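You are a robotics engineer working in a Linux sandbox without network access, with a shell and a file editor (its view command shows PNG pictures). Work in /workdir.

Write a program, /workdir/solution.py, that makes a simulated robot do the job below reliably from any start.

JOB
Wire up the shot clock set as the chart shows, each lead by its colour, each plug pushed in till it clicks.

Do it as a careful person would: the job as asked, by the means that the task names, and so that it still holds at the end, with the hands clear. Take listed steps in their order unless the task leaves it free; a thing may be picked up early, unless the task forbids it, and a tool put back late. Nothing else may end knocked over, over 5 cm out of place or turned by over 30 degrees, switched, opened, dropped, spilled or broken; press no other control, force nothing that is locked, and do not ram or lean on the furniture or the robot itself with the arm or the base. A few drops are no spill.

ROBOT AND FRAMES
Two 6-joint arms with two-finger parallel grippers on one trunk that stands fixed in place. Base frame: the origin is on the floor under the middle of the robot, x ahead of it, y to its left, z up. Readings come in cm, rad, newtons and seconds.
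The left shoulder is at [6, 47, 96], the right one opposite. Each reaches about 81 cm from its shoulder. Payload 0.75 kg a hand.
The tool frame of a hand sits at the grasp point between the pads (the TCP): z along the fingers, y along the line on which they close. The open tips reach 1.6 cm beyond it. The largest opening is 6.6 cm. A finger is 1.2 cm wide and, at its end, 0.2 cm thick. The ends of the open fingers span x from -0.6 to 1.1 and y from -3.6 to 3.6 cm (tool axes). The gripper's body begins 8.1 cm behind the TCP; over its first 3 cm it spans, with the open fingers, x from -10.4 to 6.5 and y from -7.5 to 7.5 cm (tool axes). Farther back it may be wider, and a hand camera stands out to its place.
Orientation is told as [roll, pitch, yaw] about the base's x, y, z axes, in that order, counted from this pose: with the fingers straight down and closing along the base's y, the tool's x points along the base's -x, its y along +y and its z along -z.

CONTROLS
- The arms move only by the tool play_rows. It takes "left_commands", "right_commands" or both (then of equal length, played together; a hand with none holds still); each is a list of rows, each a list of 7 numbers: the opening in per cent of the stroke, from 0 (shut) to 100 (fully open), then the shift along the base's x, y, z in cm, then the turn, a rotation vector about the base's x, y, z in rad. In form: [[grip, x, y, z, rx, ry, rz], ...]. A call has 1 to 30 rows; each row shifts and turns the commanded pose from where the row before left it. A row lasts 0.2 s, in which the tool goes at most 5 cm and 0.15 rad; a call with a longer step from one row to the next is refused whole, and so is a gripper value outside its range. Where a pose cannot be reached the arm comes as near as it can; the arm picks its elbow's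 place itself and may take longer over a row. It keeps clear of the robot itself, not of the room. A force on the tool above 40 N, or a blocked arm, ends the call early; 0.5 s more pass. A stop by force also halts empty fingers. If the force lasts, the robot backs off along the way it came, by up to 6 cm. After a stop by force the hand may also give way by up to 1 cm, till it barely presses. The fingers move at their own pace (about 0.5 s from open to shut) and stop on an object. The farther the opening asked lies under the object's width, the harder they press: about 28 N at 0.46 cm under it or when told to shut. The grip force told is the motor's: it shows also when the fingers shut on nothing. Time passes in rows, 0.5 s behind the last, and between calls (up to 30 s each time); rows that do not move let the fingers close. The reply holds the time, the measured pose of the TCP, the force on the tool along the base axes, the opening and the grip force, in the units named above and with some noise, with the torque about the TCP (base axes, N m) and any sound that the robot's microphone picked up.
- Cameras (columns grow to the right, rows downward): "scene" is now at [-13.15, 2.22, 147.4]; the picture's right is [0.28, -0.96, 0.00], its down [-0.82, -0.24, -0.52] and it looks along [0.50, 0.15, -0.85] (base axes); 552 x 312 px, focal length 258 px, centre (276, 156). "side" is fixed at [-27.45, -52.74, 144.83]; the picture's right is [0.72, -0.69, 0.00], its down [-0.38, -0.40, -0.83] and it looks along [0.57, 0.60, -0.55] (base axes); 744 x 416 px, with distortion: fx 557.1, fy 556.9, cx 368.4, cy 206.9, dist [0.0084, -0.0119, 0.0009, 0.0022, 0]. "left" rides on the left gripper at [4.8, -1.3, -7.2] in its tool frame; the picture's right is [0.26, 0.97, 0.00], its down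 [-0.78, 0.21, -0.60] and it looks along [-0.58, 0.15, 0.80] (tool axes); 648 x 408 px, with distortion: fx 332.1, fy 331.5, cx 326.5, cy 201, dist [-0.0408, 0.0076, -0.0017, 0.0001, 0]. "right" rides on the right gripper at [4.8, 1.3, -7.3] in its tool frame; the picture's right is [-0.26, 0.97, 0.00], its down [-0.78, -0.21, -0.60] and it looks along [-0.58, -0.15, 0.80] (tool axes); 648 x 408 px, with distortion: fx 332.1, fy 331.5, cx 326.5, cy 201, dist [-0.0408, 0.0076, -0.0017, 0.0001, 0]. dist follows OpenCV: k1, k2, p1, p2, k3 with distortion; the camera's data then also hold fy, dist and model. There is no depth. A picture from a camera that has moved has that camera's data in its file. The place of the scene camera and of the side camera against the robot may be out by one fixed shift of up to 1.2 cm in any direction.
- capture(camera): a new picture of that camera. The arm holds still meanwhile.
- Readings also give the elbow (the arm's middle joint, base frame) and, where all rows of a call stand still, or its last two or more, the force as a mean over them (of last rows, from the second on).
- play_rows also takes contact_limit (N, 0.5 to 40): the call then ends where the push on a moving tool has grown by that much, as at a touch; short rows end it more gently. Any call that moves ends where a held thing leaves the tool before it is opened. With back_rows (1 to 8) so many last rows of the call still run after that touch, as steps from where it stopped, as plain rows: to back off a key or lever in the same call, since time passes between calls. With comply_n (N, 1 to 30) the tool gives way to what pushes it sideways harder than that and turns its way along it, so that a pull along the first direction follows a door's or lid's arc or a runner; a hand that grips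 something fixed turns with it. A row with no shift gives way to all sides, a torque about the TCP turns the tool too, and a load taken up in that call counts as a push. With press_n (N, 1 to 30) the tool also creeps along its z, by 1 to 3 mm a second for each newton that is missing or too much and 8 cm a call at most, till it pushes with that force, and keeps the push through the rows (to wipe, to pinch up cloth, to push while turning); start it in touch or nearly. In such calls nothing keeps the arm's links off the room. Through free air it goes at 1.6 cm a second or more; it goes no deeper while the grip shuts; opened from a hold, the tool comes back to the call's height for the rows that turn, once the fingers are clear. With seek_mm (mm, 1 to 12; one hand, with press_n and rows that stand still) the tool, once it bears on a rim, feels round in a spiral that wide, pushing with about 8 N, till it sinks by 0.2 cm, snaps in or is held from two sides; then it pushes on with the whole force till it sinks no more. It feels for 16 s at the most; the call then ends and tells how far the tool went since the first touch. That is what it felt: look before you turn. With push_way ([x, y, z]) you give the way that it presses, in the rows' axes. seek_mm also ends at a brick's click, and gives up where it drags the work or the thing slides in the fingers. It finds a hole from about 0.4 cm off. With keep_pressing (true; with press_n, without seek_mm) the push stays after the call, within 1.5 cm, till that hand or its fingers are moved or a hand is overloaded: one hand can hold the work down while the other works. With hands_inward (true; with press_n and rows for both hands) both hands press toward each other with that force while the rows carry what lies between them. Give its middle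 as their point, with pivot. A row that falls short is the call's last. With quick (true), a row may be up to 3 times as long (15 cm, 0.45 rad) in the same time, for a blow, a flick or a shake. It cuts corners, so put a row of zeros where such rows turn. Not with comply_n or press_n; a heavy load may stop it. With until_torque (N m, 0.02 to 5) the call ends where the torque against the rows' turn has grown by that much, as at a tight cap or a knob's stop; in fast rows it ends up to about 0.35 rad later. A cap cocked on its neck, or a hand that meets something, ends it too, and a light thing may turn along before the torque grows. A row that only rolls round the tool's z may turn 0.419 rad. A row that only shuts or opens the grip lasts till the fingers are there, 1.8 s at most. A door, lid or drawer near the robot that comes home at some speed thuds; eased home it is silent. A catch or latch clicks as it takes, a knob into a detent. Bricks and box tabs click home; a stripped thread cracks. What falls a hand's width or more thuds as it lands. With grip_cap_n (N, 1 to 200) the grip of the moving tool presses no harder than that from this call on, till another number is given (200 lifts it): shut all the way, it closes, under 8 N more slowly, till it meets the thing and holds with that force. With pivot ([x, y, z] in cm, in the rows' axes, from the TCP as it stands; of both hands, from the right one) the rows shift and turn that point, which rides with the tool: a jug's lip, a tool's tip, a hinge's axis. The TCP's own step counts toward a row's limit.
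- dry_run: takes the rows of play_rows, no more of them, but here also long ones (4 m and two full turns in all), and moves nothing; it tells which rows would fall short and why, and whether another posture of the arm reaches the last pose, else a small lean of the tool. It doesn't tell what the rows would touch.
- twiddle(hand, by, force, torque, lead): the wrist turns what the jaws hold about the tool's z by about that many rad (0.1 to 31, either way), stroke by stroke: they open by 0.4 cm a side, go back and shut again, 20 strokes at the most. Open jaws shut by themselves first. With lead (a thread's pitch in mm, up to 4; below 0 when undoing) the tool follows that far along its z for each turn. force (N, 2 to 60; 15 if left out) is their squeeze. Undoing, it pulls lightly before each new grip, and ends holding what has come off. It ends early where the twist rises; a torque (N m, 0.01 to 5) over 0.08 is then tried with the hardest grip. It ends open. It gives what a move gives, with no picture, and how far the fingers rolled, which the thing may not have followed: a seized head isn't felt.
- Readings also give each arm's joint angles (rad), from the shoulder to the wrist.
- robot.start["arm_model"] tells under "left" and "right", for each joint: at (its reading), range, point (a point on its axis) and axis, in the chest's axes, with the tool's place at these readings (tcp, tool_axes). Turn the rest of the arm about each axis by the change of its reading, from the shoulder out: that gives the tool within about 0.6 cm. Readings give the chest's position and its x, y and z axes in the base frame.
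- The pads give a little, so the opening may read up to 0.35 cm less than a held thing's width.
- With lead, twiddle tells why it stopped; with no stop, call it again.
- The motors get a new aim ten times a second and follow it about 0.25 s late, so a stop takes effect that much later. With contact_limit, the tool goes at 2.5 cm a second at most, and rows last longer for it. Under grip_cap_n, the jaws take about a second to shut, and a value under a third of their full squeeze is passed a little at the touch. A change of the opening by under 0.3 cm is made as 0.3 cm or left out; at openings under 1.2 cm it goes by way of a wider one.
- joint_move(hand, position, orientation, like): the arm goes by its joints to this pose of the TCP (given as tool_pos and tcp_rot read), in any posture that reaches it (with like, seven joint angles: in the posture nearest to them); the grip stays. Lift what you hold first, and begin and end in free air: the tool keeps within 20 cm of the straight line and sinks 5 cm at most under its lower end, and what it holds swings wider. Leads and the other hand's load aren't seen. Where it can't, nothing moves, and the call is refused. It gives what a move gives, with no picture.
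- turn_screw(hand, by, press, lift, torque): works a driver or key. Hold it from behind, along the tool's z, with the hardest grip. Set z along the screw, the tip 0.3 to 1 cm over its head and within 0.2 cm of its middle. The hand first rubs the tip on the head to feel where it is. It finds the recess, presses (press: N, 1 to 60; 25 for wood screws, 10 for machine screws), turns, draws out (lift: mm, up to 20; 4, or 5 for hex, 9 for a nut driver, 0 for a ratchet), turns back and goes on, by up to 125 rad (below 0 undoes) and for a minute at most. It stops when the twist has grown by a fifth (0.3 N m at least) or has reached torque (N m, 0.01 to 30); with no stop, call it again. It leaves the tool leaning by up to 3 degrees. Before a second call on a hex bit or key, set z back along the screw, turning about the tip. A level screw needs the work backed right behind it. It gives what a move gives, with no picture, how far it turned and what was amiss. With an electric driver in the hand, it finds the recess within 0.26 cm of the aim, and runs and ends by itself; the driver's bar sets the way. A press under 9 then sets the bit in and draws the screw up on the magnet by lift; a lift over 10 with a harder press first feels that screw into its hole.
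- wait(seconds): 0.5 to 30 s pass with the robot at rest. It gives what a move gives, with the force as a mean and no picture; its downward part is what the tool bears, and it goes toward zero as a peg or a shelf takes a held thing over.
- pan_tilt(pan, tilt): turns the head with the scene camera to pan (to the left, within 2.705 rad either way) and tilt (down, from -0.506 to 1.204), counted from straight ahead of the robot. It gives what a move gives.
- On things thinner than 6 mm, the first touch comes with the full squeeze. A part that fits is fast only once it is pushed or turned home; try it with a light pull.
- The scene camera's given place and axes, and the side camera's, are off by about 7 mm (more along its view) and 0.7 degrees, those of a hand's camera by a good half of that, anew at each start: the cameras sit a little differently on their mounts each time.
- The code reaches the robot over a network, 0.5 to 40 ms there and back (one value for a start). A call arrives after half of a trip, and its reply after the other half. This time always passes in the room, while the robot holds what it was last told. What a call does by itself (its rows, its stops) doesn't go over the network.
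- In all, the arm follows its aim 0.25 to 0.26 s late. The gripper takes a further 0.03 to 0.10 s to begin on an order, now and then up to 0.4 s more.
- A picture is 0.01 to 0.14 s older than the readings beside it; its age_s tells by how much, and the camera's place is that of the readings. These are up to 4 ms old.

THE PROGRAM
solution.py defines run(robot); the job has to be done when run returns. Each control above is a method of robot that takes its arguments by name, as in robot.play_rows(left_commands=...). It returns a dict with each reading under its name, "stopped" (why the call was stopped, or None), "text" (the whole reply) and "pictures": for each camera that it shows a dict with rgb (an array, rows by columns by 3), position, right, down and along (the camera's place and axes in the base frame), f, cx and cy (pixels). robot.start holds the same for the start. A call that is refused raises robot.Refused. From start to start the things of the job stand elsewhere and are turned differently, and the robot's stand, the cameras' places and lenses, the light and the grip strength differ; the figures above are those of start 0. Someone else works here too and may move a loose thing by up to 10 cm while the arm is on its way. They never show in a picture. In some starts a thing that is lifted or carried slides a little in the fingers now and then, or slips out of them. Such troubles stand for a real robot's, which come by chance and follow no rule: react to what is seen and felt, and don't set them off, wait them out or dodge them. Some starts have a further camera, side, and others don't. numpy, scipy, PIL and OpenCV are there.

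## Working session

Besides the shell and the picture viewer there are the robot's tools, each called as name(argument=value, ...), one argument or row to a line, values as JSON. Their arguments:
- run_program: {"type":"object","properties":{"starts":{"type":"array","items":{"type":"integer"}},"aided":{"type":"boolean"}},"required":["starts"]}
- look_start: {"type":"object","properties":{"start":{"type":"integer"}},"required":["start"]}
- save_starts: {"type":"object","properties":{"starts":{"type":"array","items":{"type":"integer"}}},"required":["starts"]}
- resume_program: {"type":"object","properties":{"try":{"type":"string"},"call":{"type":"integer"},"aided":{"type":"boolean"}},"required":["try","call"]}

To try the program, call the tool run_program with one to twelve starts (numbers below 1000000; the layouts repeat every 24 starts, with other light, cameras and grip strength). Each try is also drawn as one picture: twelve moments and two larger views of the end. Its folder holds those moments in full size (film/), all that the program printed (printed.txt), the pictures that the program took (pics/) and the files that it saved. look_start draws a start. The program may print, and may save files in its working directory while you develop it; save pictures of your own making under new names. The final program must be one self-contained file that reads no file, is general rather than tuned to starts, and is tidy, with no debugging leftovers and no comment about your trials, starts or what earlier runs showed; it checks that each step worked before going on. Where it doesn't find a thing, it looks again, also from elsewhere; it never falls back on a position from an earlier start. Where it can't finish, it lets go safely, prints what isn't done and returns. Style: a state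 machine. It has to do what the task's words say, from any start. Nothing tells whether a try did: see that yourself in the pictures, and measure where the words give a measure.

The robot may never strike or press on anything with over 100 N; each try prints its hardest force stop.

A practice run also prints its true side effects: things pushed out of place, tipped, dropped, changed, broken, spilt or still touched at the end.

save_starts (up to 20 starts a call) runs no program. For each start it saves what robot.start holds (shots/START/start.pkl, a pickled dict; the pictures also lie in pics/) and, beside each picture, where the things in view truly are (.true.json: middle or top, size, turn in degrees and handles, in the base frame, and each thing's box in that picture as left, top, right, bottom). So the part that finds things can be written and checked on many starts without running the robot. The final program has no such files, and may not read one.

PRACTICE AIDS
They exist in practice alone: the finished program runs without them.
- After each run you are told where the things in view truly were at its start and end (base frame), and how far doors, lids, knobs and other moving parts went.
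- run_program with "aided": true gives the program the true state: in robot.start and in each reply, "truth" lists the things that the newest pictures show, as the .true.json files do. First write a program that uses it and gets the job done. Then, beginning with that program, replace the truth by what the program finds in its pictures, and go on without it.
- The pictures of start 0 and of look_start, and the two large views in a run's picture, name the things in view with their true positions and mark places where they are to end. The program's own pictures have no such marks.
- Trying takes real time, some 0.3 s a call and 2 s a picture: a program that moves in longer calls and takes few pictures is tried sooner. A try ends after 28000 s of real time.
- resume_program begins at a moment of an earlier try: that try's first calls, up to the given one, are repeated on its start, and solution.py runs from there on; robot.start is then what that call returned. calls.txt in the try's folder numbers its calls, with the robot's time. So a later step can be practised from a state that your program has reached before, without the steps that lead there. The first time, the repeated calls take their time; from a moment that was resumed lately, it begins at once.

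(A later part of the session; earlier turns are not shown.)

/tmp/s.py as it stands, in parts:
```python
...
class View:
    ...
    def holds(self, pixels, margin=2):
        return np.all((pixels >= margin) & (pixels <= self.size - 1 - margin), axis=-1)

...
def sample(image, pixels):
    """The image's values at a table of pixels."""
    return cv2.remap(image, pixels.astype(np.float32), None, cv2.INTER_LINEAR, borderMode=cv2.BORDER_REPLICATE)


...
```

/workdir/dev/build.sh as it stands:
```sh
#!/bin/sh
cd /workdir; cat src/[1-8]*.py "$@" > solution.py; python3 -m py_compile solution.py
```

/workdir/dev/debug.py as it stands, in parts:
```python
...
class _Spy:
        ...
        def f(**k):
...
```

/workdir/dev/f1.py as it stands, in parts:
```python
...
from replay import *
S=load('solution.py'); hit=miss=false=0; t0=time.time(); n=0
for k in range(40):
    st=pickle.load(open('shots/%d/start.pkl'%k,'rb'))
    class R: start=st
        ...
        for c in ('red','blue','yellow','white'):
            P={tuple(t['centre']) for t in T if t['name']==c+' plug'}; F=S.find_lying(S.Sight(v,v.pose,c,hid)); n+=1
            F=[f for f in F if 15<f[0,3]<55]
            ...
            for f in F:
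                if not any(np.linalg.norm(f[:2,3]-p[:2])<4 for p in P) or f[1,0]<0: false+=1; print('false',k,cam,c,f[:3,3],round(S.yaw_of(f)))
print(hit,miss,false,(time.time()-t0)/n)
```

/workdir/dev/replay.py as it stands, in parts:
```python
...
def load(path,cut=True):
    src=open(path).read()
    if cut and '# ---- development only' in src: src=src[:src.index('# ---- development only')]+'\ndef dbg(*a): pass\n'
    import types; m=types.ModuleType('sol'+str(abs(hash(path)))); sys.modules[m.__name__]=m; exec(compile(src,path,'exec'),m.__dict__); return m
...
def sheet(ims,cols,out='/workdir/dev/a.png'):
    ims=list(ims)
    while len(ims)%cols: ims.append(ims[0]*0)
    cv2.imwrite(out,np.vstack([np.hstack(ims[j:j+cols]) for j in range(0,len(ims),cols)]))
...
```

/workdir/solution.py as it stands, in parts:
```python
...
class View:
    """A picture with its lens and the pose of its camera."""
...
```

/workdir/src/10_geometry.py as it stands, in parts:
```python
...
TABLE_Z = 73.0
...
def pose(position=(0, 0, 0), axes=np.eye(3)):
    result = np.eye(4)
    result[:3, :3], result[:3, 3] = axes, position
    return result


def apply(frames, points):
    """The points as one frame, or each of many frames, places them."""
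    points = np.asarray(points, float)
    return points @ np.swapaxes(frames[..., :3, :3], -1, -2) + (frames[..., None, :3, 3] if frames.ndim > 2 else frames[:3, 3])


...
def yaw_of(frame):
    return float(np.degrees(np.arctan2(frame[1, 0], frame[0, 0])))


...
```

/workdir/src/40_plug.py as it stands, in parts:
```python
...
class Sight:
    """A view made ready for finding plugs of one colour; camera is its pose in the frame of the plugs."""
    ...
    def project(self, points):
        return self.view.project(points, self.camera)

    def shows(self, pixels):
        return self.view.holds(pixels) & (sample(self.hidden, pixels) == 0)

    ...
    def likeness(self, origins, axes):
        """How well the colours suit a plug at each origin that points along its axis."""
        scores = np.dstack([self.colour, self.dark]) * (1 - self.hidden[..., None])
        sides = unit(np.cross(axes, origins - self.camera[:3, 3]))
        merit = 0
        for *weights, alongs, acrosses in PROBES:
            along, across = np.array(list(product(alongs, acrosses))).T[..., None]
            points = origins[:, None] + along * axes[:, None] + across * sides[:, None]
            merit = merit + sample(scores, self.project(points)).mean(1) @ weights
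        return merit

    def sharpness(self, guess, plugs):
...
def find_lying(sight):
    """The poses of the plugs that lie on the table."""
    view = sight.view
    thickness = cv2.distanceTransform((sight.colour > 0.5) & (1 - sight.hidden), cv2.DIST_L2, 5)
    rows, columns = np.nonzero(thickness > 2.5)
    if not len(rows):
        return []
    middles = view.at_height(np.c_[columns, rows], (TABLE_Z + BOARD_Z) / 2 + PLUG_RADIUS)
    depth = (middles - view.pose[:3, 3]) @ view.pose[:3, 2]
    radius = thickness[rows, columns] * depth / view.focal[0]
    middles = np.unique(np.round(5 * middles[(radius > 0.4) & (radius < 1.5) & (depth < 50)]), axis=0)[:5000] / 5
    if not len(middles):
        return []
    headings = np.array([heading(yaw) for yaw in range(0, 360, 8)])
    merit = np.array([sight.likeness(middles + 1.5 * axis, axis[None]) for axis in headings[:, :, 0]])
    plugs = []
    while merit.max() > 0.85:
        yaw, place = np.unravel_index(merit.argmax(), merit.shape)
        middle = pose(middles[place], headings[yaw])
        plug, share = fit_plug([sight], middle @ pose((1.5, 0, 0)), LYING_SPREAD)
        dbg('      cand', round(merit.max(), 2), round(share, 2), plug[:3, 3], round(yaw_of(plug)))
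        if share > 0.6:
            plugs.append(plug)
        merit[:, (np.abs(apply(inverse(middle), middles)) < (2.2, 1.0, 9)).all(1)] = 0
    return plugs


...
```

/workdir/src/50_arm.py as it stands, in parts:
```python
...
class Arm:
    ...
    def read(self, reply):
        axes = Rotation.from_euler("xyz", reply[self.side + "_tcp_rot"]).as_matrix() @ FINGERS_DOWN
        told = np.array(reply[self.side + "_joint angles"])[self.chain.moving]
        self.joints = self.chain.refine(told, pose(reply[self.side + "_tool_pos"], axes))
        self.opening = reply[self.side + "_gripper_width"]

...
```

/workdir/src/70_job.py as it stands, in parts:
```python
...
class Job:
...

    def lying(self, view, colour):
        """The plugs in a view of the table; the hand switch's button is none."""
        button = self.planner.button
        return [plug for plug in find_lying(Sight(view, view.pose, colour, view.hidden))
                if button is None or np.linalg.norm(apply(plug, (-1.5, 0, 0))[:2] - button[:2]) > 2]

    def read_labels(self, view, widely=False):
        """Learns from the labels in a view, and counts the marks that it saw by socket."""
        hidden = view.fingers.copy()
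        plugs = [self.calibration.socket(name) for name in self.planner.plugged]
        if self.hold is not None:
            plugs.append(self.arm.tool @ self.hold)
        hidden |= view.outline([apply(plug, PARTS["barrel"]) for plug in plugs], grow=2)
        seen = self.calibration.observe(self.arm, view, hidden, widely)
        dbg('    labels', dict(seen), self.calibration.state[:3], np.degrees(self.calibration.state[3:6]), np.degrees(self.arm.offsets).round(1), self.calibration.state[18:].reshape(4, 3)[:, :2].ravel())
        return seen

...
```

```bash
cd /workdir; cat src/30_face.py src/50_arm.py
```

```text
# ---------------------------------------------------------------------------- the labelled front of the set

def arc(x, y, rx, ry, first, last):
    return [(x + rx * np.cos(a), y + ry * np.sin(a)) for a in np.radians(np.linspace(first, last, 13))]


GLYPHS = {  # letter: (advance, strokes) in hundredths of the type size
    "A": (72, [[(9, 0), (36, 66), (63, 0)], [(20, 23), (52, 23)]]),
    "C": (72, [arc(39, 34, 27.5, 29.5, 35, 325)]),
    "D": (72, [[(14, 6), (14, 63), *arc(35, 34.5, 27, 28.5, 90, -90), (14, 6)]]),
    "H": (72, [[(14, 0), (14, 69)], [(58, 0), (58, 69)], [(14, 35), (58, 35)]]),
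    "I": (28, [[(14, 0), (14, 69)]]),
    "K": (72, [[(14, 0), (14, 69)], [(60, 69), (14, 24)], [(32, 39), (63, 0)]]),
    "L": (61, [[(14, 69), (14, 6), (58, 6)]]),
    "N": (72, [[(13, 0), (13, 69), (59, 0), (59, 69)]]),
    "O": (78, [arc(39, 34, 27.5, 29.5, 0, 360)]),
    "P": (67, [[(14, 0), (14, 63), *arc(39, 46.5, 17, 16.5, 90, -90), (14, 30)]]),
    "R": (72, [[(14, 0), (14, 63), *arc(43, 47.5, 17, 15.5, 90, -90), (14, 32)], [(42, 32), (62, 0)]]),
    "S": (67, [arc(33, 50, 20, 14, 15, 260) + arc(34, 20, 22, 15, 80, -170)]),
    "T": (61, [[(1, 63), (60, 63)], [(30.5, 63), (30.5, 0)]]),
    "U": (72, [[(13, 69), *arc(36, 27, 22.5, 22, 180, 360), (58.5, 69)]]),
    "W": (94, [[(7, 69), (26, 2), (47, 67), (68, 2), (87, 69)]]),
}


class Label:
    """A drawing of one socket's ring and word, and the search for its marks in a picture."""

    CELL = 0.04
    SHAPE = (120, 140)

    def __init__(self, socket):
        middle, word, width = SOCKETS[socket]
        self.device = device_of(socket)
        self.corner = np.array([middle + 2.8, LABEL_Z + 3.0])
        self.whole = (LABEL_X, middle, LABEL_Z + 0.65, 2.2, 1.7)  # a mark is (x, y, z, half width, half height)
        self.marks = [(0.0, middle, SOCKET_Z, 0.6, 0.6)]
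        fine = 4
        cell = self.CELL / fine
        canvas = np.zeros(np.multiply(self.SHAPE, fine), np.uint8)

        def cells(y, z):
            return (self.corner - np.stack([y, z], -1)) / cell + (fine - 1) / 2

        def stroke(y, z, thickness):
            line = np.round(16 * cells(y, z)).astype(np.int32)
            cv2.polylines(canvas, [line], False, 255, round(thickness / cell), cv2.LINE_AA, 4)

        advances = [GLYPHS[letter][0] - 7.4 * (word[i:i + 2] in ("AT", "TA")) for i, letter in enumerate(word)]
        size, left = width / sum(advances), middle + 0.02 + width / 2
        for letter, advance in zip(word, advances):
            for line in map(np.array, GLYPHS[letter][1]):
                stroke(left - size * line[:, 0], LABEL_Z + size * (line[:, 1] - 34.5), 13 * size)
            self.marks.append((LABEL_X, left - size * advance / 2, LABEL_Z, 0.55, 0.7))
            left -= size * advance
        top, foot = (round(cells(middle, LABEL_Z + size * height)[1]) for height in (35, -35))
        canvas[:top] = canvas[foot:] = 0
        angles = np.linspace(0, 2 * np.pi, 41)
        stroke(middle + 0.41 * np.cos(angles), SOCKET_Z + 0.41 * np.sin(angles), 0.07)
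        drawing = cv2.resize(canvas, self.SHAPE[::-1], interpolation=cv2.INTER_AREA).astype(np.float32)
        self.drawings = {blur: cv2.GaussianBlur(drawing, (0, 0), blur) for blur in (1.0, 1.5, 2.5)}

    def match(self, view, camera, hidden, mark, reach, blur):
        """How well a mark fits within reach, and at which pixel; camera is in the device's frame."""
        x, y, z = mark[:3]
        if camera[0, 3] > -3 or not view.holds(view.project((x, y, z), camera), -30 * reach):
            return 0.0, None
        wide, high, more = (int(length / self.CELL) for length in (*mark[3:], reach))
        rim = 7
        rows, columns = np.mgrid[-high - more - rim:high + more + rim + 1, -wide - more - rim:wide + more + rim + 1]
        grid = np.stack([x + 0 * rows, y - self.CELL * columns, z - self.CELL * rows], -1)
        pixels = view.project(grid, camera).astype(np.float32)
        flat = cv2.remap(view.light, pixels, None, cv2.INTER_CUBIC, borderMode=cv2.BORDER_REPLICATE)
        shown = cv2.remap((~hidden).view(np.uint8), pixels, None, cv2.INTER_NEAREST)[rim:-rim, rim:-rim]
        strokes = cv2.morphologyEx(cv2.GaussianBlur(flat, (0, 0), 0.7), cv2.MORPH_TOPHAT, np.ones((11, 11), np.uint8))
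        strokes = strokes[rim:-rim, rim:-rim] * shown
        if strokes.max() < 7:
            return 0.0, None
        strokes += np.random.default_rng(0).random(strokes.shape, np.float32)
        if blur > 2:
            strokes = cv2.GaussianBlur(strokes, (0, 0), blur)
        patch = cv2.getRectSubPix(self.drawings[blur], (2 * wide + 1, 2 * high + 1), tuple((self.corner - (y, z)) / self.CELL))
        fits = cv2.matchTemplate(strokes, patch, cv2.TM_CCOEFF_NORMED)
        i, j = np.unravel_index(fits.argmax(), fits.shape)
        if not (0 < i < 2 * more and 0 < j < 2 * more) or shown[i:i + 2 * high, j:j + 2 * wide].mean() < 0.7:
            return 0.0, None
        across = j - more + summit(*fits[i, j - 1:j + 2])
        down = i - more + summit(*fits[i - 1:i + 2, j])
        return fits[i, j], view.project((x, y - across * self.CELL, z - down * self.CELL), camera)


class Survey:
    """A Kalman filter for the set's pose, the shifts of its devices and the offsets of the arms' joints."""

    SET = slice(0, 6)
    JOINTS = {"left": slice(6, 12), "right": slice(12, 18)}
    SHIFTS = {device: slice(18 + 3 * i, 21 + 3 * i) for i, device in enumerate(DEVICES)}
    SET_SPREAD = np.array([2.0, 2.5, 0.15, 0.004, 0.008, 0.06])
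    JOINT_SPREAD = np.tile(np.radians([0.8, 0.7, 0.6, 2.5, 2.0, 2.5]), 2)
    SHIFT_SPREAD = np.tile([0.01, 0.01, 0.001], len(DEVICES))
    DRIFT = np.r_[0.01, 0.01, 0.002, 0.00005, 0.0002, 0.0002, JOINT_SPREAD / 40, SHIFT_SPREAD / 5]
    PLAY = np.repeat([0.06, 0.005], 3)  # of the hand, anew in each view

    def __init__(self):
        self.labels = {socket: Label(socket) for socket in SOCKETS}
        self.restart((0.0, 0.0))
        self.placed = self.trusted = False

    def restart(self, place):
        """Forgets all, and takes a rough place of the set."""
        self.placed = True
        self.state = np.r_[place, np.zeros(len(self.DRIFT) - 2)]
        self.covariance = np.diag(np.r_[self.SET_SPREAD, self.JOINT_SPREAD, self.SHIFT_SPREAD] ** 2)

    def doubt(self, part, spread):
        """Allows that a part of the state has changed by about that much."""
        self.covariance[part, part] += np.diag(np.square(spread))

    def frame(self, device=None, state=None):
        """The set's frame, or that frame as a device has carried it along."""
        state = self.state if state is None else state
        frame = pose(state[:3] + (0, 0, SOCKET_Z), turn(state[3:6])) @ pose((0, 0, -SOCKET_Z))
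        if device is None:
            return frame
        x, y, yaw = state[self.SHIFTS[device]]
        middle = np.mean(DEVICES[device], axis=0)
        return frame @ pose(middle + (x, y, 0), turn((0, 0, yaw))) @ pose(-middle)

    def socket(self, name):
        """The pose of a plug that is fully in that socket."""
        return self.frame(device_of(name)) @ pose((0, SOCKETS[name][0], SOCKET_Z))

    def observe(self, arm, view, hidden, widely=False):
        """Learns from the labels in a hand camera's view and corrects its pose. Counts the marks seen by socket."""
        prior = np.r_[self.state, np.zeros(6)]
        root = np.linalg.cholesky(block_diag(self.covariance + np.diag(self.DRIFT ** 2), np.diag(self.PLAY ** 2)))

        def eye(state):
            return nudged(arm.chain.forward(view.joints + state[self.JOINTS[arm.side]]), state[-6:]) @ arm.mount

        def cameras(step):
            state = prior + root @ step
            camera = eye(state)
            return {device: inverse(self.frame(device, state)) @ camera for device in DEVICES}

        def solve(sightings, noise, step):
            devices, points, pixels = (np.array(column) for column in zip(*[
                (device_of(socket), mark[:3], pixel) for socket, mark, pixel in sightings]))

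            def misses(trial):
                seen = np.zeros_like(pixels)
                for device, camera in cameras(trial).items():
                    seen[devices == device] = view.project(points[devices == device], camera)
                return (seen - pixels).ravel() / noise

            base = misses(step)
            slope = np.transpose([misses(step + nudge) - base for nudge in 1e-3 * np.eye(len(step))]) / 1e-3
            fit = least_squares(lambda trial: np.r_[soften(base + slope @ (trial - step)), trial], step)
            close = np.linalg.norm(misses(fit.x).reshape(-1, 2), axis=1) < 3
            return fit.x, fit.jac, Counter(sighting[0] for sighting, good in zip(sightings, close) if good)

        def refine(step):
            for reach, blur, least, noise in ((0.5, 1.5, 0.6, 1.2), (0.3, 1.0, 0.7, 0.5), (0.2, 1.0, 0.7, 0.3)):
                camera = cameras(step)
                sightings = [(socket, mark, pixel) for socket, label in self.labels.items() for mark in label.marks
                             for fit, pixel in [label.match(view, camera[label.device], hidden, mark, reach, blur)]
                             if fit > least]
                if not sightings:
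                    return step, None, Counter()
                step, slope, seen = solve(sightings, noise, step)
            return step, slope, seen

        still = np.zeros(len(prior))
        step, slope, seen = refine(still)
        if widely:
            camera = cameras(still)
            words = [(*label.match(view, camera[label.device], hidden, label.whole, 4.5, 2.5), socket)
                     for socket, label in self.labels.items() if seen[socket] < 3]
            for fit, pixel, socket in sorted(words, key=lambda word: -word[0])[:3]:
                if fit > 0.45 and seen[socket] < 3:
                    other = refine(solve([(socket, self.labels[socket].whole, pixel)], 0.5, still)[0])
                    if other[2].total() >= max(5, seen.total() + 3):
                        step, slope, seen = other
        if seen.total() < (5 if widely else 1):
            return Counter()
        state = prior + root @ step
        self.state = state[:-6]
        self.covariance = (root @ np.linalg.solve(slope.T @ slope, root.T))[:-6, :-6]
        view.pose = eye(state)
        return seen


def find_horn(view):
    """The rough place of the set, from the red horn in a view from afar, or None."""
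    red = (colour_score(view.rgb, "red") > 0.5).astype(np.uint8)
    red = cv2.morphologyEx(red, cv2.MORPH_OPEN, np.ones((3, 3), np.uint8))
    count, labels, stats, _ = cv2.connectedComponentsWithStats(red)
    corners = box_corners(*DEVICES["horn"])
    best, best_miss = None, 3.0
    for label in range(1, count):
        left, top, width, height, _ = stats[label]
        seen = np.array([left, top, left + width, top + height]) - 0.5
        middle = view.at_height([(seen[:2] + seen[2:]) / 2], corners[:, 2].mean())[0]
        if not (30 < middle[0] < 90 and abs(middle[1]) < 70):
            continue

        def misses(place):
            pixels = view.project(corners + (*place, 0))
            return np.r_[pixels.min(0), pixels.max(0)] - seen

        fit = least_squares(misses, (middle - corners.mean(0))[:2])
        if np.abs(fit.fun).mean() < best_miss:
            best, best_miss = fit.x, np.abs(fit.fun).mean()
    return best


# ---------------------------------------------------------------------------- the arms

class Setback(Exception):
    """A step did not work."""


class Chain:
    """The kinematics of an arm with a base turn, a shoulder, an elbow and a ball wrist. Takes many poses at once."""

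    def __init__(self, model, chest):
        self.moving = [i for i, axis in enumerate(model["axis"]) if np.any(axis)]
        self.given, self.limits, points, axes = (np.array(model[key])[self.moving] for key in ("at", "range", "point", "axis"))
        self.points, self.axes = points + chest, unit(axes)
        self.twists = np.array([pose(np.cross(point, axis), cross_matrix(axis)) for point, axis in zip(self.points, self.axes)])
        self.twists[:, 3] = 0
        self.tool = pose(np.add(model["tcp"], chest), Rotation.from_matrix(np.transpose(model["tool_axes"])).as_matrix())

    def links(self, joints):
        """How each link has moved from where the model gives it."""
        angles = (joints - self.given)[..., None, None]
        moves = np.eye(4) + np.sin(angles) * self.twists + (1 - np.cos(angles)) * (self.twists @ self.twists)
        for i in range(1, 6):
            moves[..., i, :, :] = moves[..., i - 1, :, :] @ moves[..., i, :, :]
        return moves

    def forward(self, joints):
        return self.links(joints)[..., 5, :, :] @ self.tool

    def jacobian(self, joints):
        """The tool's pose, and its step per rad of each joint."""
        links = self.links(joints)
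        tool = links[..., 5, :, :] @ self.tool
        axes = (links[..., :3, :3] @ self.axes[..., None])[..., 0]
        points = (links[..., :3, :3] @ self.points[..., None])[..., 0] + links[..., :3, 3]
        return tool, np.swapaxes(np.concatenate([np.cross(axes, tool[..., None, :3, 3] - points), axes], -1), -1, -2)

    def posture(self, goals):
        """The joints for a tool pose, with the elbow up and the wrist bent forward. Out of reach, the arm is straight."""
        shoulder, elbow, wrist = self.points[[1, 2, 4]]
        ahead = np.cross(self.axes[1], (0, 0, 1))
        upper, fore = (complex(limb @ ahead, limb[2]) for limb in (elbow - shoulder, wrist - elbow))
        span = (goals @ np.r_[apply(inverse(self.tool), wrist), 1])[..., :3] - shoulder
        level = span[..., 0] + 1j * span[..., 1]
        target = np.abs(level) + 1j * span[..., 2]
        bend = np.arccos(np.clip((np.abs(target) ** 2 - abs(upper) ** 2 - abs(fore) ** 2) / abs(2 * upper * fore), -1, 1))
        joints = np.zeros(span.shape[:-1] + (6,))
        joints[..., 0] = self.given[0] + self.axes[0, 2] * np.angle(level / complex(*ahead[:2]))
        joints[..., 1] = self.given[1] + np.angle(upper * (abs(upper) + abs(fore) * np.exp(-1j * bend)) / target)
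        joints[..., 2] = self.given[2] + bend - np.angle(upper / fore)
        straight, jacobian = self.jacobian(joints)
        roll, pitch = jacobian[..., 3:, 3], jacobian[..., 3:, 4]
        basis = np.stack([roll, pitch, np.cross(roll, pitch)], -2)
        rest = basis @ goals[..., :3, :3] @ np.swapaxes(basis @ straight[..., :3, :3], -1, -2)
        joints[..., 3] = np.arctan2(rest[..., 1, 0], -rest[..., 2, 0])
        joints[..., 4] = np.arccos(rest[..., 0, 0].clip(-1, 1))
        joints[..., 5] = np.arctan2(rest[..., 0, 1], rest[..., 0, 2])
        return joints

    def refine(self, joints, goal):
        """The joints close to the given ones that bring the tool exactly to the goal."""
        weights = np.repeat([1.0, 20.0], 3)
        for _ in range(4):
            tool, jacobian = self.jacobian(joints)
            jacobian = jacobian * weights[:, None]
            joints = joints + np.linalg.solve(jacobian.T @ jacobian + 0.1 * np.eye(6), jacobian.T @ (difference(goal, tool) * weights))
        return joints

    def sweep(self, start, end):
        """A path on which the wrist's joints turn evenly and the others keep the tool on a straight line if they can."""
        places = self.forward(np.array([start, end]))[:, :3, 3]
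        count = 2 + int(max(np.linalg.norm(places[1] - places[0]) / 2.5, np.abs(end - start).max() / 0.1))
        even, line = np.linspace(start, end, count), np.linspace(*places, count)
        path = even.copy()
        for _ in range(6):
            tools, jacobians = self.jacobian(path)
            misses = line - tools[:, :3, 3]
            path[:, :3] += (np.linalg.pinv(jacobians[:, :3, :3]) @ misses[..., None])[..., 0].clip(-0.2, 0.2)
        return path if np.abs(misses).max() < 0.05 and path[:, 2].min() > min(0.5, even[:, 2].min() - 0.05) else even


class Arm:
    """One arm. Its joints are as they are read; its poses are true ones, with the joints' offsets allowed for."""

    STROKE = 6.6
    FRICTION = np.radians([0.14, 0.6, 0.43, 0.2, 0.2, 0.2])  # how far each joint trails its aim
    STIFFNESS = np.array([5800, 26500, 26000, 7000, 18000, 6000])  # N cm per rad
    EASE = np.radians([20, 20, 25, 35, 16, 25])  # within this of its bounds, a joint counts as strained

    def __init__(self, robot, side, survey):
        self.robot, self.side, self.survey = robot, side, survey
        self.chain = Chain(robot.start["arm_model"][side], np.array(robot.start["chest position"]))
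        self.bounds = self.chain.limits + np.radians([7, -7])
        self.bounds[2], self.bounds[4, 0] = np.radians([25, 158]), np.radians(11)
        self.read(robot.start)
        self.aim = self.joints  # the joints of the commanded pose
        self.wanted = self.joints  # the joints that the last move was to reach
        self.lean = np.zeros(6)  # which way each joint went last, from -1 to 1
        self.bias = np.zeros(6)  # how far the aim must lead for a joint without friction
        self.grip = 100.0
        self.clicked = False
        self.nominal_mount = inverse(self.chain.forward(self.joints)) @ View(robot.start["pictures"][side]).pose
        self.mount = self.nominal_mount

    def read(self, reply):
        axes = Rotation.from_euler("xyz", reply[self.side + "_tcp_rot"]).as_matrix() @ FINGERS_DOWN
        told = np.array(reply[self.side + "_joint angles"])[self.chain.moving]
        self.joints = self.chain.refine(told, pose(reply[self.side + "_tool_pos"], axes))
        self.opening = reply[self.side + "_gripper_width"]

    @property
    def offsets(self):
        return self.survey.state[self.survey.JOINTS[self.side]]

    @property
    def tool(self):
        return self.place(self.joints)

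    def place(self, joints):
        return self.chain.forward(joints + self.offsets)

    def posture(self, tools):
        return self.chain.posture(tools) - self.offsets

    def strain(self, joints):
        """0 for an easy posture, more near a limit or a straight elbow or wrist, infinite when too near."""
        room = np.minimum(joints - self.bounds[:, 0], self.bounds[:, 1] - joints)
        return np.where(room.min(-1) > 0, np.square(ramp(room, self.EASE, 0)).sum(-1), np.inf)

    def look(self):
        view = View(self.robot.capture(camera=self.side)["pictures"][self.side])
        self.joints = view.joints = self.chain.refine(self.joints, view.pose @ inverse(self.nominal_mount))
        view.pose = self.tool @ self.mount
        fingers = finger_solids(self.opening)
        view.fingers = view.outline(fingers, self.mount, grow=2)
        view.near_finger = view.outline([fingers[int(self.mount[1, 3] > 0)]], self.mount, grow=2)
        return view

    def play(self, steps):
        reply = self.robot.play_rows(**{self.side + "_commands": [[self.grip, *map(float, step)] for step in steps]})
        self.read(reply)
        self.clicked |= any(sound in str(reply.get("heard")) for sound in ("snap", "click"))
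        if reply["stopped"]:
            self.aim = self.wanted = self.joints
            raise Setback(f"the {self.side} arm was stopped: {reply['stopped']}")

    def set_opening(self, opening):
        self.grip = float(np.clip(100 * opening / self.STROKE, 0, 100))
        self.play(np.zeros((2, 6)))

    def steer(self, aims, pace):
        """Takes the commanded pose through the poses of these joints, by at most pace in a row."""
        steps, poses = [], self.chain.forward(np.array([self.aim, *aims]))
        for here, there in zip(poses, poses[1:]):
            step = difference(there, here)
            count = int(np.ceil(max(np.linalg.norm(step[:3]) / pace, np.linalg.norm(step[3:]) / 0.14, 1e-6)))
            steps += [step / count] * count
        steps.append(np.zeros(6))
        for first in range(0, len(steps), 30):
            self.play(steps[first:first + 30])
        self.aim = aims[-1]

    def give(self, joints, force):
        """How far the joints' aims must lead for the tool to push with a force."""
        return np.asarray(force, float) @ self.chain.jacobian(joints + self.offsets)[1][..., :3, :] / self.STIFFNESS

    def drive(self, path, pace, force=(0, 0, 0)):
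        """Goes along a path of joints, with the aims leading for friction and for a push."""
        leans = np.tanh(np.diff(path, axis=0) / 0.001)
        aims = []
        for i, lean in enumerate(leans):
            reverses = bool(np.any(force)) and (i == 0 or np.abs(lean - leans[i - 1]).max() > 1.5)
            aims += [joints + self.FRICTION * lean for joints in path[i if reverses else i + 1:i + 2]]
        self.wanted, self.lean = path[-1], leans[-1]
        self.steer(aims + self.bias + self.give(np.array(aims), force), pace)

    def follow(self, path, pace=3.0, gain=0.4):
        """Goes along a path through free air, checks that it got there, and learns from what it missed."""
        self.drive(path, pace)
        miss = difference(self.place(self.wanted), self.tool)
        dbg('    follow', self.side, len(path), np.degrees(self.joints).round(), 'miss', miss[:3], np.degrees(self.wanted - self.joints))
        if np.linalg.norm(miss[:3]) > 1.5 or np.linalg.norm(miss[3:]) > 0.08:
            self.aim, self.wanted = self.joints + self.bias + self.FRICTION * self.lean, self.joints
            raise Setback(f"the {self.side} arm fell short")
        self.bias += gain * np.clip(self.wanted - self.joints, -0.015, 0.015)

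    def reach(self, tool):
        """The joints for a pose close by."""
        joints = self.posture(tool)
        if joints[2] < 0.3 or joints[4] < 0.07 or np.abs(joints - self.joints).max() > 1.5:
            raise Setback(f"the {self.side} arm cannot go on from its posture")
        return joints

    def glide(self, tool, pace=2.0):
        self.follow(self.chain.sweep(self.joints, self.reach(tool)), pace)

    def creep(self, tool, gain=0.7):
        """A short step that goes on from the last one and makes good what that one missed."""
        joints = self.reach(tool)
        lean = np.where(np.abs(joints - self.joints) > 0.002, np.sign(joints - self.joints), self.lean)
        lead = self.aim - self.wanted + gain * (self.wanted - self.joints).clip(-0.02, 0.02)
        lead += 0.6 * self.FRICTION * (lean - self.lean)
        self.wanted, self.lean = joints, lean
        self.steer([joints + lead], 0.6)
        dbg('    creep', self.side, difference(tool, self.tool)[:3], np.degrees(self.wanted - self.joints))

    def relax(self):
        """Stays where it is, without pushing."""
        self.wanted, self.lean = self.joints, np.zeros(6)
        self.steer([self.joints + self.bias], 1.0)
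```

```bash
cd /workdir; cat src/60_room.py; cat dev/replay.py
```

```text
# ---------------------------------------------------------------------------- planning

FIXTURES = [((-60, -200, 0), (200, 200, TABLE_Z - 0.8)),  # the table; fingertips may brush it
            ((-60, -70, 0), (17, 70, 84)),  # the robot's deck
            ((-60, 66, 0), (200, 200, 200))]  # the wall at the left
HAND_BODY = [((-2, -7.5, -10.3), (3.3, 7.5, -8)), ((4, -2.8, -9.4), (6.6, 2.8, -7.3)),
             ((-11.5, -2.7, -14.4), (-4, 2.7, -10.2)), ((-3.8, -3.5, -23.5), (3.5, 3.5, -10.3))]
PINCH = np.array([0.305, 0.0, 1.2])  # where a plug's axis is to pass between the pads
BUTTON_Z = 77.2
TWIST = 12  # degrees to each side
STAGING_COST = 4.0  # of laying a plug down and taking it again


def hand_points(opening, hold):
    """Points on the hand and on the plug that it holds, and the room that each of them needs."""
    points = [point for low, high in HAND_BODY
              for point in product(*(np.linspace(a, b, 2 + int((b - a) / 3.5)) for a, b in zip(low, high)))]
    for z in (1.6, 0.6, -0.5, -2, -3.5, -5, -7):
        flare = min((1.6 - z) / 6.6, 1)
        points += product((-0.2 - 2.7 * flare, 0.3, 0.8 + 2.1 * flare),
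                          [side * (opening / 2 + out) for side in (-1, 1) for out in (0, 0.17 + 2.55 * flare)], [z])
    points = np.array(points)
    needs = np.clip(0.15 + 0.07 * (1.6 - points[:, 2]), 0, 0.8)
    if hold is None:
        return points, needs
    plug = apply(hold, [(x, 0, 0) for x in range(-4, 4)])
    return np.vstack([points, plug]), np.r_[needs, np.full(len(plug), PLUG_RADIUS)]


def grip_pose(tilt, roll=0.0, yaw=0.0, along=-1.9):
    """The tool's pose in the frame of the plug that it grips."""
    return pose((along, 0, 0), heading(yaw, 0, roll)) @ pose(axes=hand_axes(0, tilt)) @ pose(-PINCH)


def backed(tools, distance):
    return tools @ pose((0, 0, -distance))


def upright(plug):
    """The plug's pose, turned about its axis till its y lies in the plane of the frame's x and y."""
    return pose(plug[:3, 3], heading(yaw_of(plug), -np.degrees(np.arcsin(plug[2, 0]))))


def squared(hold):
    """A held plug's pose in the tool frame, turned about its axis till its y is the way the fingers close."""
    axis = hold[:3, 0]
    across = unit(np.array([0, 1, 0]) - axis * axis[1])
    return pose(hold[:3, 3], np.c_[axis, across, np.cross(axis, across)])


def plugging(socket, hold, depth, roll, offset=(0, 0)):
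    """The tool's pose for the held plug's tip to be that deep in a socket."""
    return socket @ pose((depth - PIN_LENGTH, *offset), heading(0, 0, roll)) @ inverse(squared(hold))


TILTS = {30: 0.0, 40: 0.6, 15: 1.2, 0: 2.0}  # of the fingers against the plug: cost
STYLES = np.array(list(product(TILTS, (0, -12, 12, -24, 24), (0, -12, 12, -24, 24),
                               (-1.9, -1.5, -2.3, -1.1), (3.0, 2.3))))  # tilt, roll, yaw, along, opening
GRIPS = np.array([grip_pose(*style[:4]) for style in STYLES])


@dataclass
class Grasp:
    cost: float
    arm: Arm
    plug: np.ndarray
    style: int
    direct: bool  # whether this arm can plug it in with this grip


class Planner:
    """Knows what stands and lies about, and chooses ways, views and grips."""

    def __init__(self, survey):
        self.survey = survey
        self.plugged = set()  # the sockets that have a plug, home or not
        self.button = None
        self.overviews = deque(maxlen=8)

    def solids(self, spare=None):
        """The boxes of the set with its plugs, each as (frame, low corner, high corner)."""
        if not self.survey.placed:
            return []
        return [(self.survey.frame(), *BOARD), (self.survey.frame(), *CHART),
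                *((self.survey.frame(device), *box) for device, box in DEVICES.items()),
                *((self.survey.socket(name), (-5, -0.75, -0.9), (0, 0.75, 0.75)) for name in self.plugged - {spare})]

    def clearance(self, tools, opening, hold=None, spare=None):
        """The room that the hand has to spare at each pose; spare is a socket whose plug does not count."""
        points, needs = hand_points(opening, hold)
        boxes = self.solids(spare) + [(np.eye(4), *box) for box in FIXTURES]
        if self.button is not None:
            boxes.append((pose(self.button), (-1.5, -1.5, -3), (1.5, 1.5, 0.3)))
        result = np.inf
        for frame, low, high in boxes:
            local = apply(inverse(frame) @ tools, points)
            gaps = np.maximum(low - local, local - high)
            distances = np.linalg.norm(gaps.clip(0), axis=-1) + gaps.max(-1).clip(None, 0)
            result = np.minimum(result, (distances - needs).min(-1))
        return result

    def route(self, arm, goal, hold=None):
        """A clear path from the arm's joints to those of the goal."""
        opening = max(arm.opening, arm.grip * arm.STROKE / 100)
        ends = arm.place(np.array([arm.joints, goal]))
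        enough = min(1.5, self.clearance(ends, opening, hold).min())
        best, best_cost = None, np.inf
        for height, back in ((0, 0), *product((83, 89, 96), (0, 5))):
            raised = ends.copy()
            raised[:, 0, 3] -= back
            raised[:, 2, 3] = np.maximum(ends[:, 2, 3], height)
            stops = [arm.joints, *(via for via, moved in zip(arm.posture(raised), np.any(raised != ends, (1, 2)))
                                   if moved and arm.strain(via) < np.inf), goal]
            path = np.vstack([arm.joints, *(arm.chain.sweep(a, b)[1:] for a, b in zip(stops, stops[1:]))])
            room = self.clearance(arm.place(path), opening, hold).min()
            cost = len(path) + 40 * max(enough - room, 0)
            if room > min(0, enough - 0.1) and cost < best_cost:
                best, best_cost = path, cost
        if best is None:
            raise Setback(f"the {arm.side} arm has no clear way")
        return best

    def lowering(self, arm, hold):
        """The path straight down on which a held plug gets as near the table as there is room."""
        tools = np.array([shifted(arm.tool, (0, 0, -drop)) for drop in np.arange(0, 30, 0.5)])
        path = arm.posture(tools)
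        free = (self.clearance(tools, 3.0, hold) > 0.9) & (arm.strain(path) < np.inf) & (np.abs(path - arm.joints).max(1) < 1)
        return np.vstack([arm.joints, arm.joints, path[1:np.argmin(free)]])

    def vantage(self, arm, point, distance, yaw, tilt):
        """The cost and the joints of an easy pose that sees the point between the open fingertips, about that way."""
        eye = arm.mount[:3, 3]
        aimed = eye + distance * unit(FINGERTIP - eye)
        changes = np.array(list(product(range(-45, 46, 15), range(-30, 31, 10), range(-30, 31, 15))))
        tools = np.array([pose(point, heading(yaw + more_yaw, 0, roll) @ hand_axes(0, tilt + more_tilt))
                          for more_yaw, more_tilt, roll in changes]) @ pose(-aimed)
        joints = arm.posture(tools)
        costs = np.square(changes / (30, 17, 20)).sum(1) + 2 * arm.strain(joints) + 0.3 * np.abs(joints[:, 3])
        costs[self.clearance(tools, arm.STROKE) < 1.5] = np.inf
        return costs.min(), joints[costs.argmin()]

    def note(self, view):
        """Takes in a view of the table: what it hides, where the table is not bare, and where the button is."""
        view.hidden = view.fingers | view.outline([apply(frame, box_corners(low, high))
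                                                   for frame, low, high in self.solids()[2:]], grow=3)
        red, _, blue = np.moveaxis(cv2.GaussianBlur(view.rgb, (0, 0), 1), -1, 0)
        wood = ramp((red - blue) / (red + 10), 0.12, 0.25)
        view.clutter = np.max([0.6 * (1 - wood), *(colour_score(view.rgb, colour) for colour in set(WIRING.values()))], 0)
        self.overviews.append(view)
        button = colour_score(view.rgb, "red") * ~view.hidden
        ring = np.array([heading(angle)[:, 0] for angle in range(0, 360, 20)])
        for middle in view.at_height(cv2.connectedComponentsWithStats((button > 0.5).astype(np.uint8))[3], BUTTON_Z)[1:]:
            if sample(button, view.project([middle + 0.55 * ring])).mean() > 0.8 > 4 * sample(wood, view.project([middle + 1.4 * ring])).mean():
                self.button = middle
                dbg('      button', middle)

    def clutter(self, points, views):
        """From 0 where the table is bare to 1, by the last of the views that shows each point."""
        result = np.full(points.shape[:-1], 0.25)
        for view in views:
            pixels = view.project(points)
            shown = view.holds(pixels) & (sample(view.hidden.astype(np.uint8), pixels) == 0)
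            result = np.where(shown, sample(view.clutter, pixels), result)
        return result

    def twist(self, arm, socket, hold):
        """The cost and the middle of the easiest range of rolls in which the arm can push a plug home."""
        rolls, frame = np.arange(-48, 49, 3), self.survey.socket(socket)
        tools = np.array([[plugging(frame, hold, depth, roll) for depth in (-5, -1, PIN_LENGTH + 0.3)] for roll in rolls])
        joints = arm.posture(tools)
        room = self.clearance(backed(tools, 0.3), 1.4, spare=socket).min(1)
        costs = arm.strain(joints).max(1) + np.where(room > 0, 0.5 * ramp(room, 0.5, 0), np.inf)
        half = TWIST // 3 + 1
        windows = [slice(i - half, i + half + 1) for i in range(half, len(rolls) - half)]
        return min((1.5 * costs[window].max() + (rolls[window].mean() / 30) ** 2
                    + 0.3 * np.ptp(joints[window], axis=(0, 1)).max() ** 2, rolls[window].mean()) for window in windows)

    def grasp(self, arm, plug, view, plugging_costs, failed):
        """The best way for the arm to grip a lying plug, given the costs by arm and tilt, and the styles that failed."""
        tilt, roll, yaw, along, opening = STYLES.T
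        tools = upright(plug) @ GRIPS
        joints = arm.posture(np.array([tools, backed(tools, 7)]))
        slack = (opening - 2 * PLUG_RADIUS / np.cos(np.radians(yaw)) - np.abs(np.tan(np.radians(yaw)))) / 2
        directly = np.array([plugging_costs[arm, each] for each in tilt])
        staged = min(plugging_costs.values()) + STAGING_COST + 0.02 * np.abs(tilt - 30)
        costs = (np.minimum(directly, staged) + 1.5 * arm.strain(joints).max(0) + 0.3 * np.ptp(joints, axis=0).max(1) ** 2
                 + 0.2 * np.abs(joints[0, :, 3]) + 1.2 * (roll / 24) ** 2 + 1.5 * (yaw / 24) ** 2
                 + 0.8 * np.abs(along - STYLES[0, 3]) + 2 * ramp(slack, 0.8, 0) ** 2)
        for style in failed:
            costs += 2.5 * np.exp(-np.square((STYLES - STYLES[style]) / (40, 20, 20, 0.6, 1.2)).sum(1))
        for width in np.unique(opening):
            some = opening == width
            landing = apply(tools[some], [(x, side * y, PINCH[2]) for x in (-0.4, 0.05, 0.55, 1.0) for side in (-1, 1)
                                          for y in np.linspace(1.05, width / 2 + 0.45, 4)])
            landing[..., 2] = plug[2, 3] - 0.2
            room = np.minimum(self.clearance(tools[some], width), self.clearance(backed(tools[some], 4), width))
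            costs[some] += 12 * self.clutter(landing, [view]).mean(1) + np.where(room > 0, 0, np.inf)
        best = costs.argmin()
        return Grasp(costs[best], arm, plug, best, directly[best] <= staged[best])

    def spot(self, giver, hold, taker, next_hold, socket):
        """The giver's tool pose that lays the held plug on bare table, where the taker has an easy grip."""
        mouth = self.survey.socket(socket)[:3, 3]
        plugs = np.array([pose((mouth[0] - back, mouth[1] + aside, TABLE_Z + PLUG_RADIUS), axes)
                          for axes in map(heading, range(-60, 61, 20))
                          for back, aside in product(np.arange(7, 27, 1.5), np.arange(-42, 43, 1.5))])
        rolls = np.array([0, -12, 12])
        turns = np.array([pose(axes=heading(0, 0, roll)) for roll in rolls])
        giving, taking = (plugs[:, None] @ turns @ inverse(squared(held)) for held in (hold, next_hold))
        given, taken = (1.5 * arm.strain(arm.posture(tools)) + 0.5 * (rolls / 12) ** 2
                        for arm, tools in ((giver, giving), (taker, taking)))
        ground = self.clutter(apply(plugs, list(product(np.arange(-5, 3.6, 0.5), np.arange(-2.5, 2.6, 0.5), [-0.4]))), self.overviews)
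        costs = (given.min(1) + 2 * taken.min(1) + 15 * ground.mean(1) + (1 - plugs[:, 0, 0])
                 + 0.06 * np.linalg.norm(plugs[:, :3, 3] - mouth + (10, 0, 0), axis=1))
        for index in np.argsort(costs)[:400]:
            tool = giving[index, given[index].argmin()]
            lifted = np.array([backed(tool, 7), backed(taking[index, taken[index].argmin()], 7)])
            if (costs[index] + giver.strain(giver.posture(lifted[0])) + taker.strain(taker.posture(lifted[1])) < np.inf
                    and self.clearance(np.array([tool, *lifted, *taking[index]]), 3.0).min() > 0.3):
                dbg('      spot', plugs[index, :3, 3], round(yaw_of(plugs[index])), round(costs[index], 2), round(ground[index].mean(), 2))
                return tool
        raise Setback("there is no place to lay the plug down")


import pickle,sys,importlib.util,numpy as np,cv2,os
sys.path.insert(0,'/workdir')
np.set_printoptions(precision=2,suppress=True,linewidth=220)
def load(path,cut=True):
    src=open(path).read()
    if cut and '# ---- development only' in src: src=src[:src.index('# ---- development only')]+'\ndef dbg(*a): pass\n'
    import types; m=types.ModuleType('sol'+str(abs(hash(path)))); sys.modules[m.__name__]=m; exec(compile(src,path,'exec'),m.__dict__); return m
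class Fake:
    class Refused(Exception): pass
    def __init__(s,d): s.start,s.calls=pickle.load(open(d+'/calls.pkl','rb')); s.i=0
    def __getattr__(s,n):
        def f(**k):
            m,kk,e=s.calls[s.i]; s.i+=1; assert m==n,(s.i,m,n)
            e=dict(e)
            if 'pictures' in e: e['pictures']={c:{**p,'rgb':cv2.imdecode(p['rgb'],1)} for c,p in e['pictures'].items()}
            return e
        return f
def overlay(S,view,camera,img=None,sc=4,col=(0,255,0),hid=None):
    c=S.Sight(view,camera,'red',view.fingers if hid is None else hid).contour(np.eye(4)); allp=np.vstack([v[1] for v in c.values()]+[view.project([[0,0,0]],camera)])
    mid=((allp.min(0)+allp.max(0))/2).round().astype(int); h=max(45,int(np.ptp(allp,axis=0).max()/2+12)); sc=360/(2*h)
    M=np.array([[-sc,0,180+sc*mid[0]],[0,-sc,180+sc*mid[1]]])
    im=cv2.warpAffine(view.rgb[...,::-1].astype(np.uint8),M,(360,360),flags=cv2.INTER_CUBIC)
    for p in allp[:-1]: cv2.circle(im,tuple((16*(M@[*p,1])).round().astype(int)),12,col,-1,cv2.LINE_AA,4)
    return im
def sheet(ims,cols,out='/workdir/dev/a.png'):
    ims=list(ims)
    while len(ims)%cols: ims.append(ims[0]*0)
    cv2.imwrite(out,np.vstack([np.hstack(ims[j:j+cols]) for j in range(0,len(ims),cols)]))
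def views(S,d):
    st,calls=pickle.load(open(d+'/calls.pkl','rb')); V={}
    for k,m in pickle.load(open(d+'/views.pkl','rb')).items():
        v=S.View.__new__(S.View); v.__dict__.update(m); v.rgb=cv2.imdecode(calls[k-1][2]['pictures'][m['side']]['rgb'],1).astype(np.float32)
        v.light=v.rgb[...,1:].mean(2); v.fingers=v.outline(S.finger_solids(v.opening),v.mount,grow=2); V[k]=v
    return V
```

```bash
cd /workdir; python3 - <<'E'
import re
p='src/40_plug.py'; s=open(p).read()
s=s.replace('''    view = sight.view
    thickness = cv2''','''    view = sight.view
    gloss = 2 * round(0.25 * view.focal[0] / (view.pose[2, 3] - TABLE_Z)) + 1  # a barrel's bright stripe is filled in
    sight.colour = cv2.morphologyEx(sight.colour, cv2.MORPH_CLOSE, cv2.getStructuringElement(cv2.MORPH_ELLIPSE, (gloss, gloss)))
    thickness = cv2''')
s=s.replace('''            merit = merit + sample(scores, self.project(points)).mean(1) @ weights
        return merit
''','''            pixels = self.project(points)
            merit = merit + (sample(scores, pixels) * self.view.holds(pixels)[..., None]).mean(1) @ weights
        return merit

    def boot(self, plug):
        """How clearly the black boot shows behind the barrel."""
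        pixels = self.project(apply(plug, [(x, 0, 0) for x in np.linspace(-3.9, -3.2, 8)]))[None]
        return np.sort(sample(self.dark * (1 - self.colour), pixels) * self.shows(pixels))[0, -3:].mean()
''')
open(p,'w').write(s)
s=open('dev/f1.py').read()
s=s.replace("F=S.find_lying(S.Sight(v,v.pose,c,hid)); n+=1","si=S.Sight(v,v.pose,c,hid); F=S.find_lying(si); n+=1")
s=s.replace("hit+=1\n","hit+=1; BB+=[round(float(si.boot(f)),2) for f in F if np.linalg.norm(f[:2,3]-p[:2])<4 and f[1,0]>0]\n").replace("n=0\n","n=0; BB=[]\n",1)
s=s.replace("print('false',k,cam,c,f[:3,3],round(S.yaw_of(f)))","print('false',k,cam,c,f[:3,3],round(S.yaw_of(f)),'boot',round(si.boot(f),2))")+"print(sorted(BB))\n"
open('dev/f1.py','w').write(s)
E
sh dev/build.sh dev/debug.py; python3 dev/f1.py
```

```text
false 0 left yellow [36.82 30.24 73.94] -130 boot 0.53
miss 8 left yellow (44.1, 32.3, 73.7) []
false 12 right white [  53.34 -101.13   74.18] -76 boot 0.59
miss 17 right white (42.9, -12.8, 74.8) []
false 23 left red [50.75 36.25 74.12] 91 boot 0.0
false 24 left yellow [36.72 31.68 74.11] -123 boot 0.71
miss 26 right white (41.8, -16.7, 74.8) []
false 31 right white [ 39.47 -11.06  74.13] -90 boot 0.0
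miss 34 right white (45.9, -12.8, 74.8) [(array([ 45.72, -15.92,  74.13]), -94)]
false 34 right white [ 45.72 -15.92  74.13] -94 boot 0.0
124 4 6 0.1814634807407856
[0.16, 0.17, 0.17, 0.17, 0.18, 0.18, 0.2, 0.2, 0.22, 0.26, 0.26, 0.26, 0.26, 0.26, 0.27, 0.27, 0.27, 0.27, 0.27, 0.28, 0.28, 0.29, 0.29, 0.3, 0.31, 0.32, 0.33, 0.34, 0.34, 0.34, 0.34, 0.34, 0.34, 0.34, 0.34, 0.36, 0.36, 0.36, 0.36, 0.36, 0.37, 0.38, 0.38, 0.39, 0.39, 0.39, 0.4, 0.4, 0.41, 0.41, 0.41, 0.41, 0.41, 0.41, 0.42, 0.42, 0.42, 0.42, 0.42, 0.42, 0.42, 0.42, 0.43, 0.43, 0.43, 0.43, 0.44, 0.44, 0.44, 0.44, 0.44, 0.44, 0.44, 0.44, 0.44, 0.44, 0.44, 0.45, 0.45, 0.45, 0.45, 0.45, 0.45, 0.45, 0.45, 0.45, 0.45, 0.46, 0.46, 0.46, 0.46, 0.46, 0.46, 0.46, 0.47, 0.47, 0.48, 0.48, 0.48, 0.48, 0.48, 0.48, 0.48, 0.48, 0.49, 0.49, 0.49, 0.49, 0.49, 0.5, 0.5, 0.5, 0.5, 0.51, 0.51, 0.51, 0.52, 0.52, 0.52, 0.52, 0.54, 0.54, 0.54, 0.55, 0.55, 0.55, 0.55, 0.55, 0.56, 0.56, 0.57, 0.57, 0.57, 0.57, 0.57, 0.59, 0.6, 0.6, 0.6, 0.61, 0.62, 0.62, 0.62, 0.62, 0.62, 0.65, 0.65, 0.68, 0.7, 0.72, 0.74, 0.74, 0.75, 0.77, 0.77, 0.78, 0.79, 0.79]
```

```bash
cd /workdir; cat > dev/f2.py <<'E'
import pickle,numpy as np,sys,time,json,glob
sys.path.insert(0,'dev')
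from replay import *
S=load('solution.py'); S.dbg=print; ims=[]
for k,cam,c,p in ((0,'left','yellow',(37,32,73.7)),(24,'left','yellow',(37,32,73.7)),(8,'left','yellow',(44,32,73.7)),(26,'right','white',(41.8,-16.7,74.8))):
    st=pickle.load(open('shots/%d/start.pkl'%k,'rb')); v=S.View(st['pictures'][cam]); si=S.Sight(v,v.pose,c,np.zeros(v.rgb.shape[:2],bool)); print(k,c); 
    x,y=v.project(p); cut=lambda im:cv2.resize(cv2.getRectSubPix(im,(110,90),(float(x),float(y))),None,fx=3,fy=3,interpolation=cv2.INTER_CUBIC)
    si.hidden[:]=1; si.hidden[max(int(y)-50,0):int(y)+50,max(int(x)-70,0):int(x)+70]=0; S.find_lying(si)
    ims.append(np.vstack([cut(v.rgb[...,::-1].astype(np.uint8)),cut((np.dstack([si.dark,si.colour,si.colour])*255).astype(np.uint8))]))
sheet(ims,4)
E
python3 dev/f2.py
```

```text
0 yellow
      cand 1.29 0.87 [38.95 39.44 74.14] 85
      cand 1.28 0.85 [40.98 35.85 74.23] 54
      cand 1.01 0.71 [36.82 30.24 73.94] -130
24 yellow
      cand 1.4 0.83 [40.6  37.34 74.18] 55
      cand 0.99 0.61 [36.72 31.68 74.11] -123
      cand 0.98 0.59 [38.04 40.75 74.13] 99
8 yellow
26 white
      cand 1.3 0.87 [ 44.62 -16.62  74.15] 83
```

View /workdir/dev/a.png

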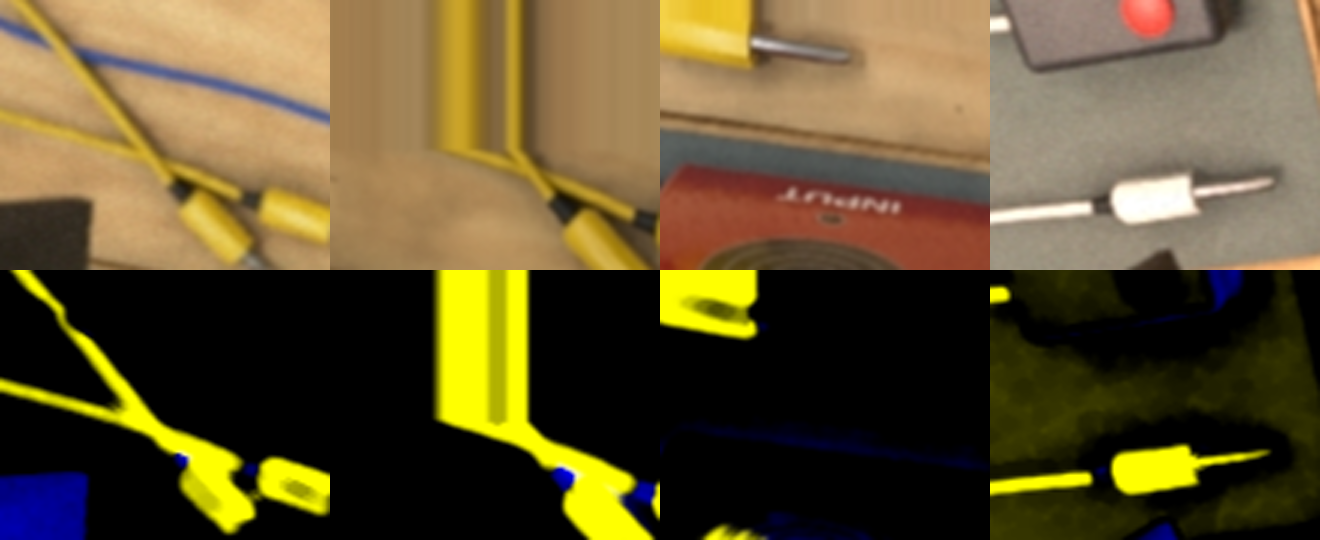

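```bash
cd /workdir; python3 - <<'E'
p='src/40_plug.py'; s=open(p).read()
s=s.replace('''        if share > 0.6:
            plugs.append(plug)
''','''        boot = apply(plug, (-3.5, 0, 0))
        if share > 0.6 and all(np.linalg.norm(apply(other, (-3.5, 0, 0)) - boot) > 0.9 for other in plugs):
            plugs.append(plug)
''')
open(p,'w').write(s)
p='src/70_job.py'; s=open(p).read()
old=s[s.index('    def lying(self'):s.index('    def read_labels')]
s=s.replace(old,'''    def lying(self, view, colour):
        """The plugs that a view of the table shows with their boots; the hand switch's button is none."""
        sight, button = Sight(view, view.pose, colour, view.hidden), self.planner.button
        return [plug for plug in find_lying(sight) if sight.boot(plug) > 0.08
                and (button is None or np.linalg.norm(apply(plug, (-1.5, 0, 0))[:2] - button[:2]) > 2)]

''')
open(p,'w').write(s)
E
sh dev/build.sh dev/debug.py; python3 dev/f1.py | cut -c1-200
```

```text
false 0 left yellow [36.82 30.24 73.94] -130 boot 0.53
miss 8 left yellow (44.1, 32.3, 73.7) []
false 12 right white [  53.34 -101.13   74.18] -76 boot 0.59
miss 17 right white (42.9, -12.8, 74.8) []
false 23 left red [50.75 36.25 74.12] 91 boot 0.0
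miss 26 right white (41.8, -16.7, 74.8) []
false 31 right white [ 39.47 -11.06  74.13] -90 boot 0.0
miss 34 right white (45.9, -12.8, 74.8) [(array([ 45.72, -15.92,  74.13]), -94)]
false 34 right white [ 45.72 -15.92  74.13] -94 boot 0.0
124 4 5 0.18475700095295905
[0.16, 0.17, 0.17, 0.17, 0.18, 0.18, 0.2, 0.2, 0.22, 0.26, 0.26, 0.26, 0.26, 0.26, 0.27, 0.27, 0.27, 0.27, 0.27, 0.28, 0.28, 0.29, 0.29, 0.3, 0.31, 0.32, 0.33, 0.34, 0.34, 0.34, 0.34, 0.34, 0.34, 0.34
```

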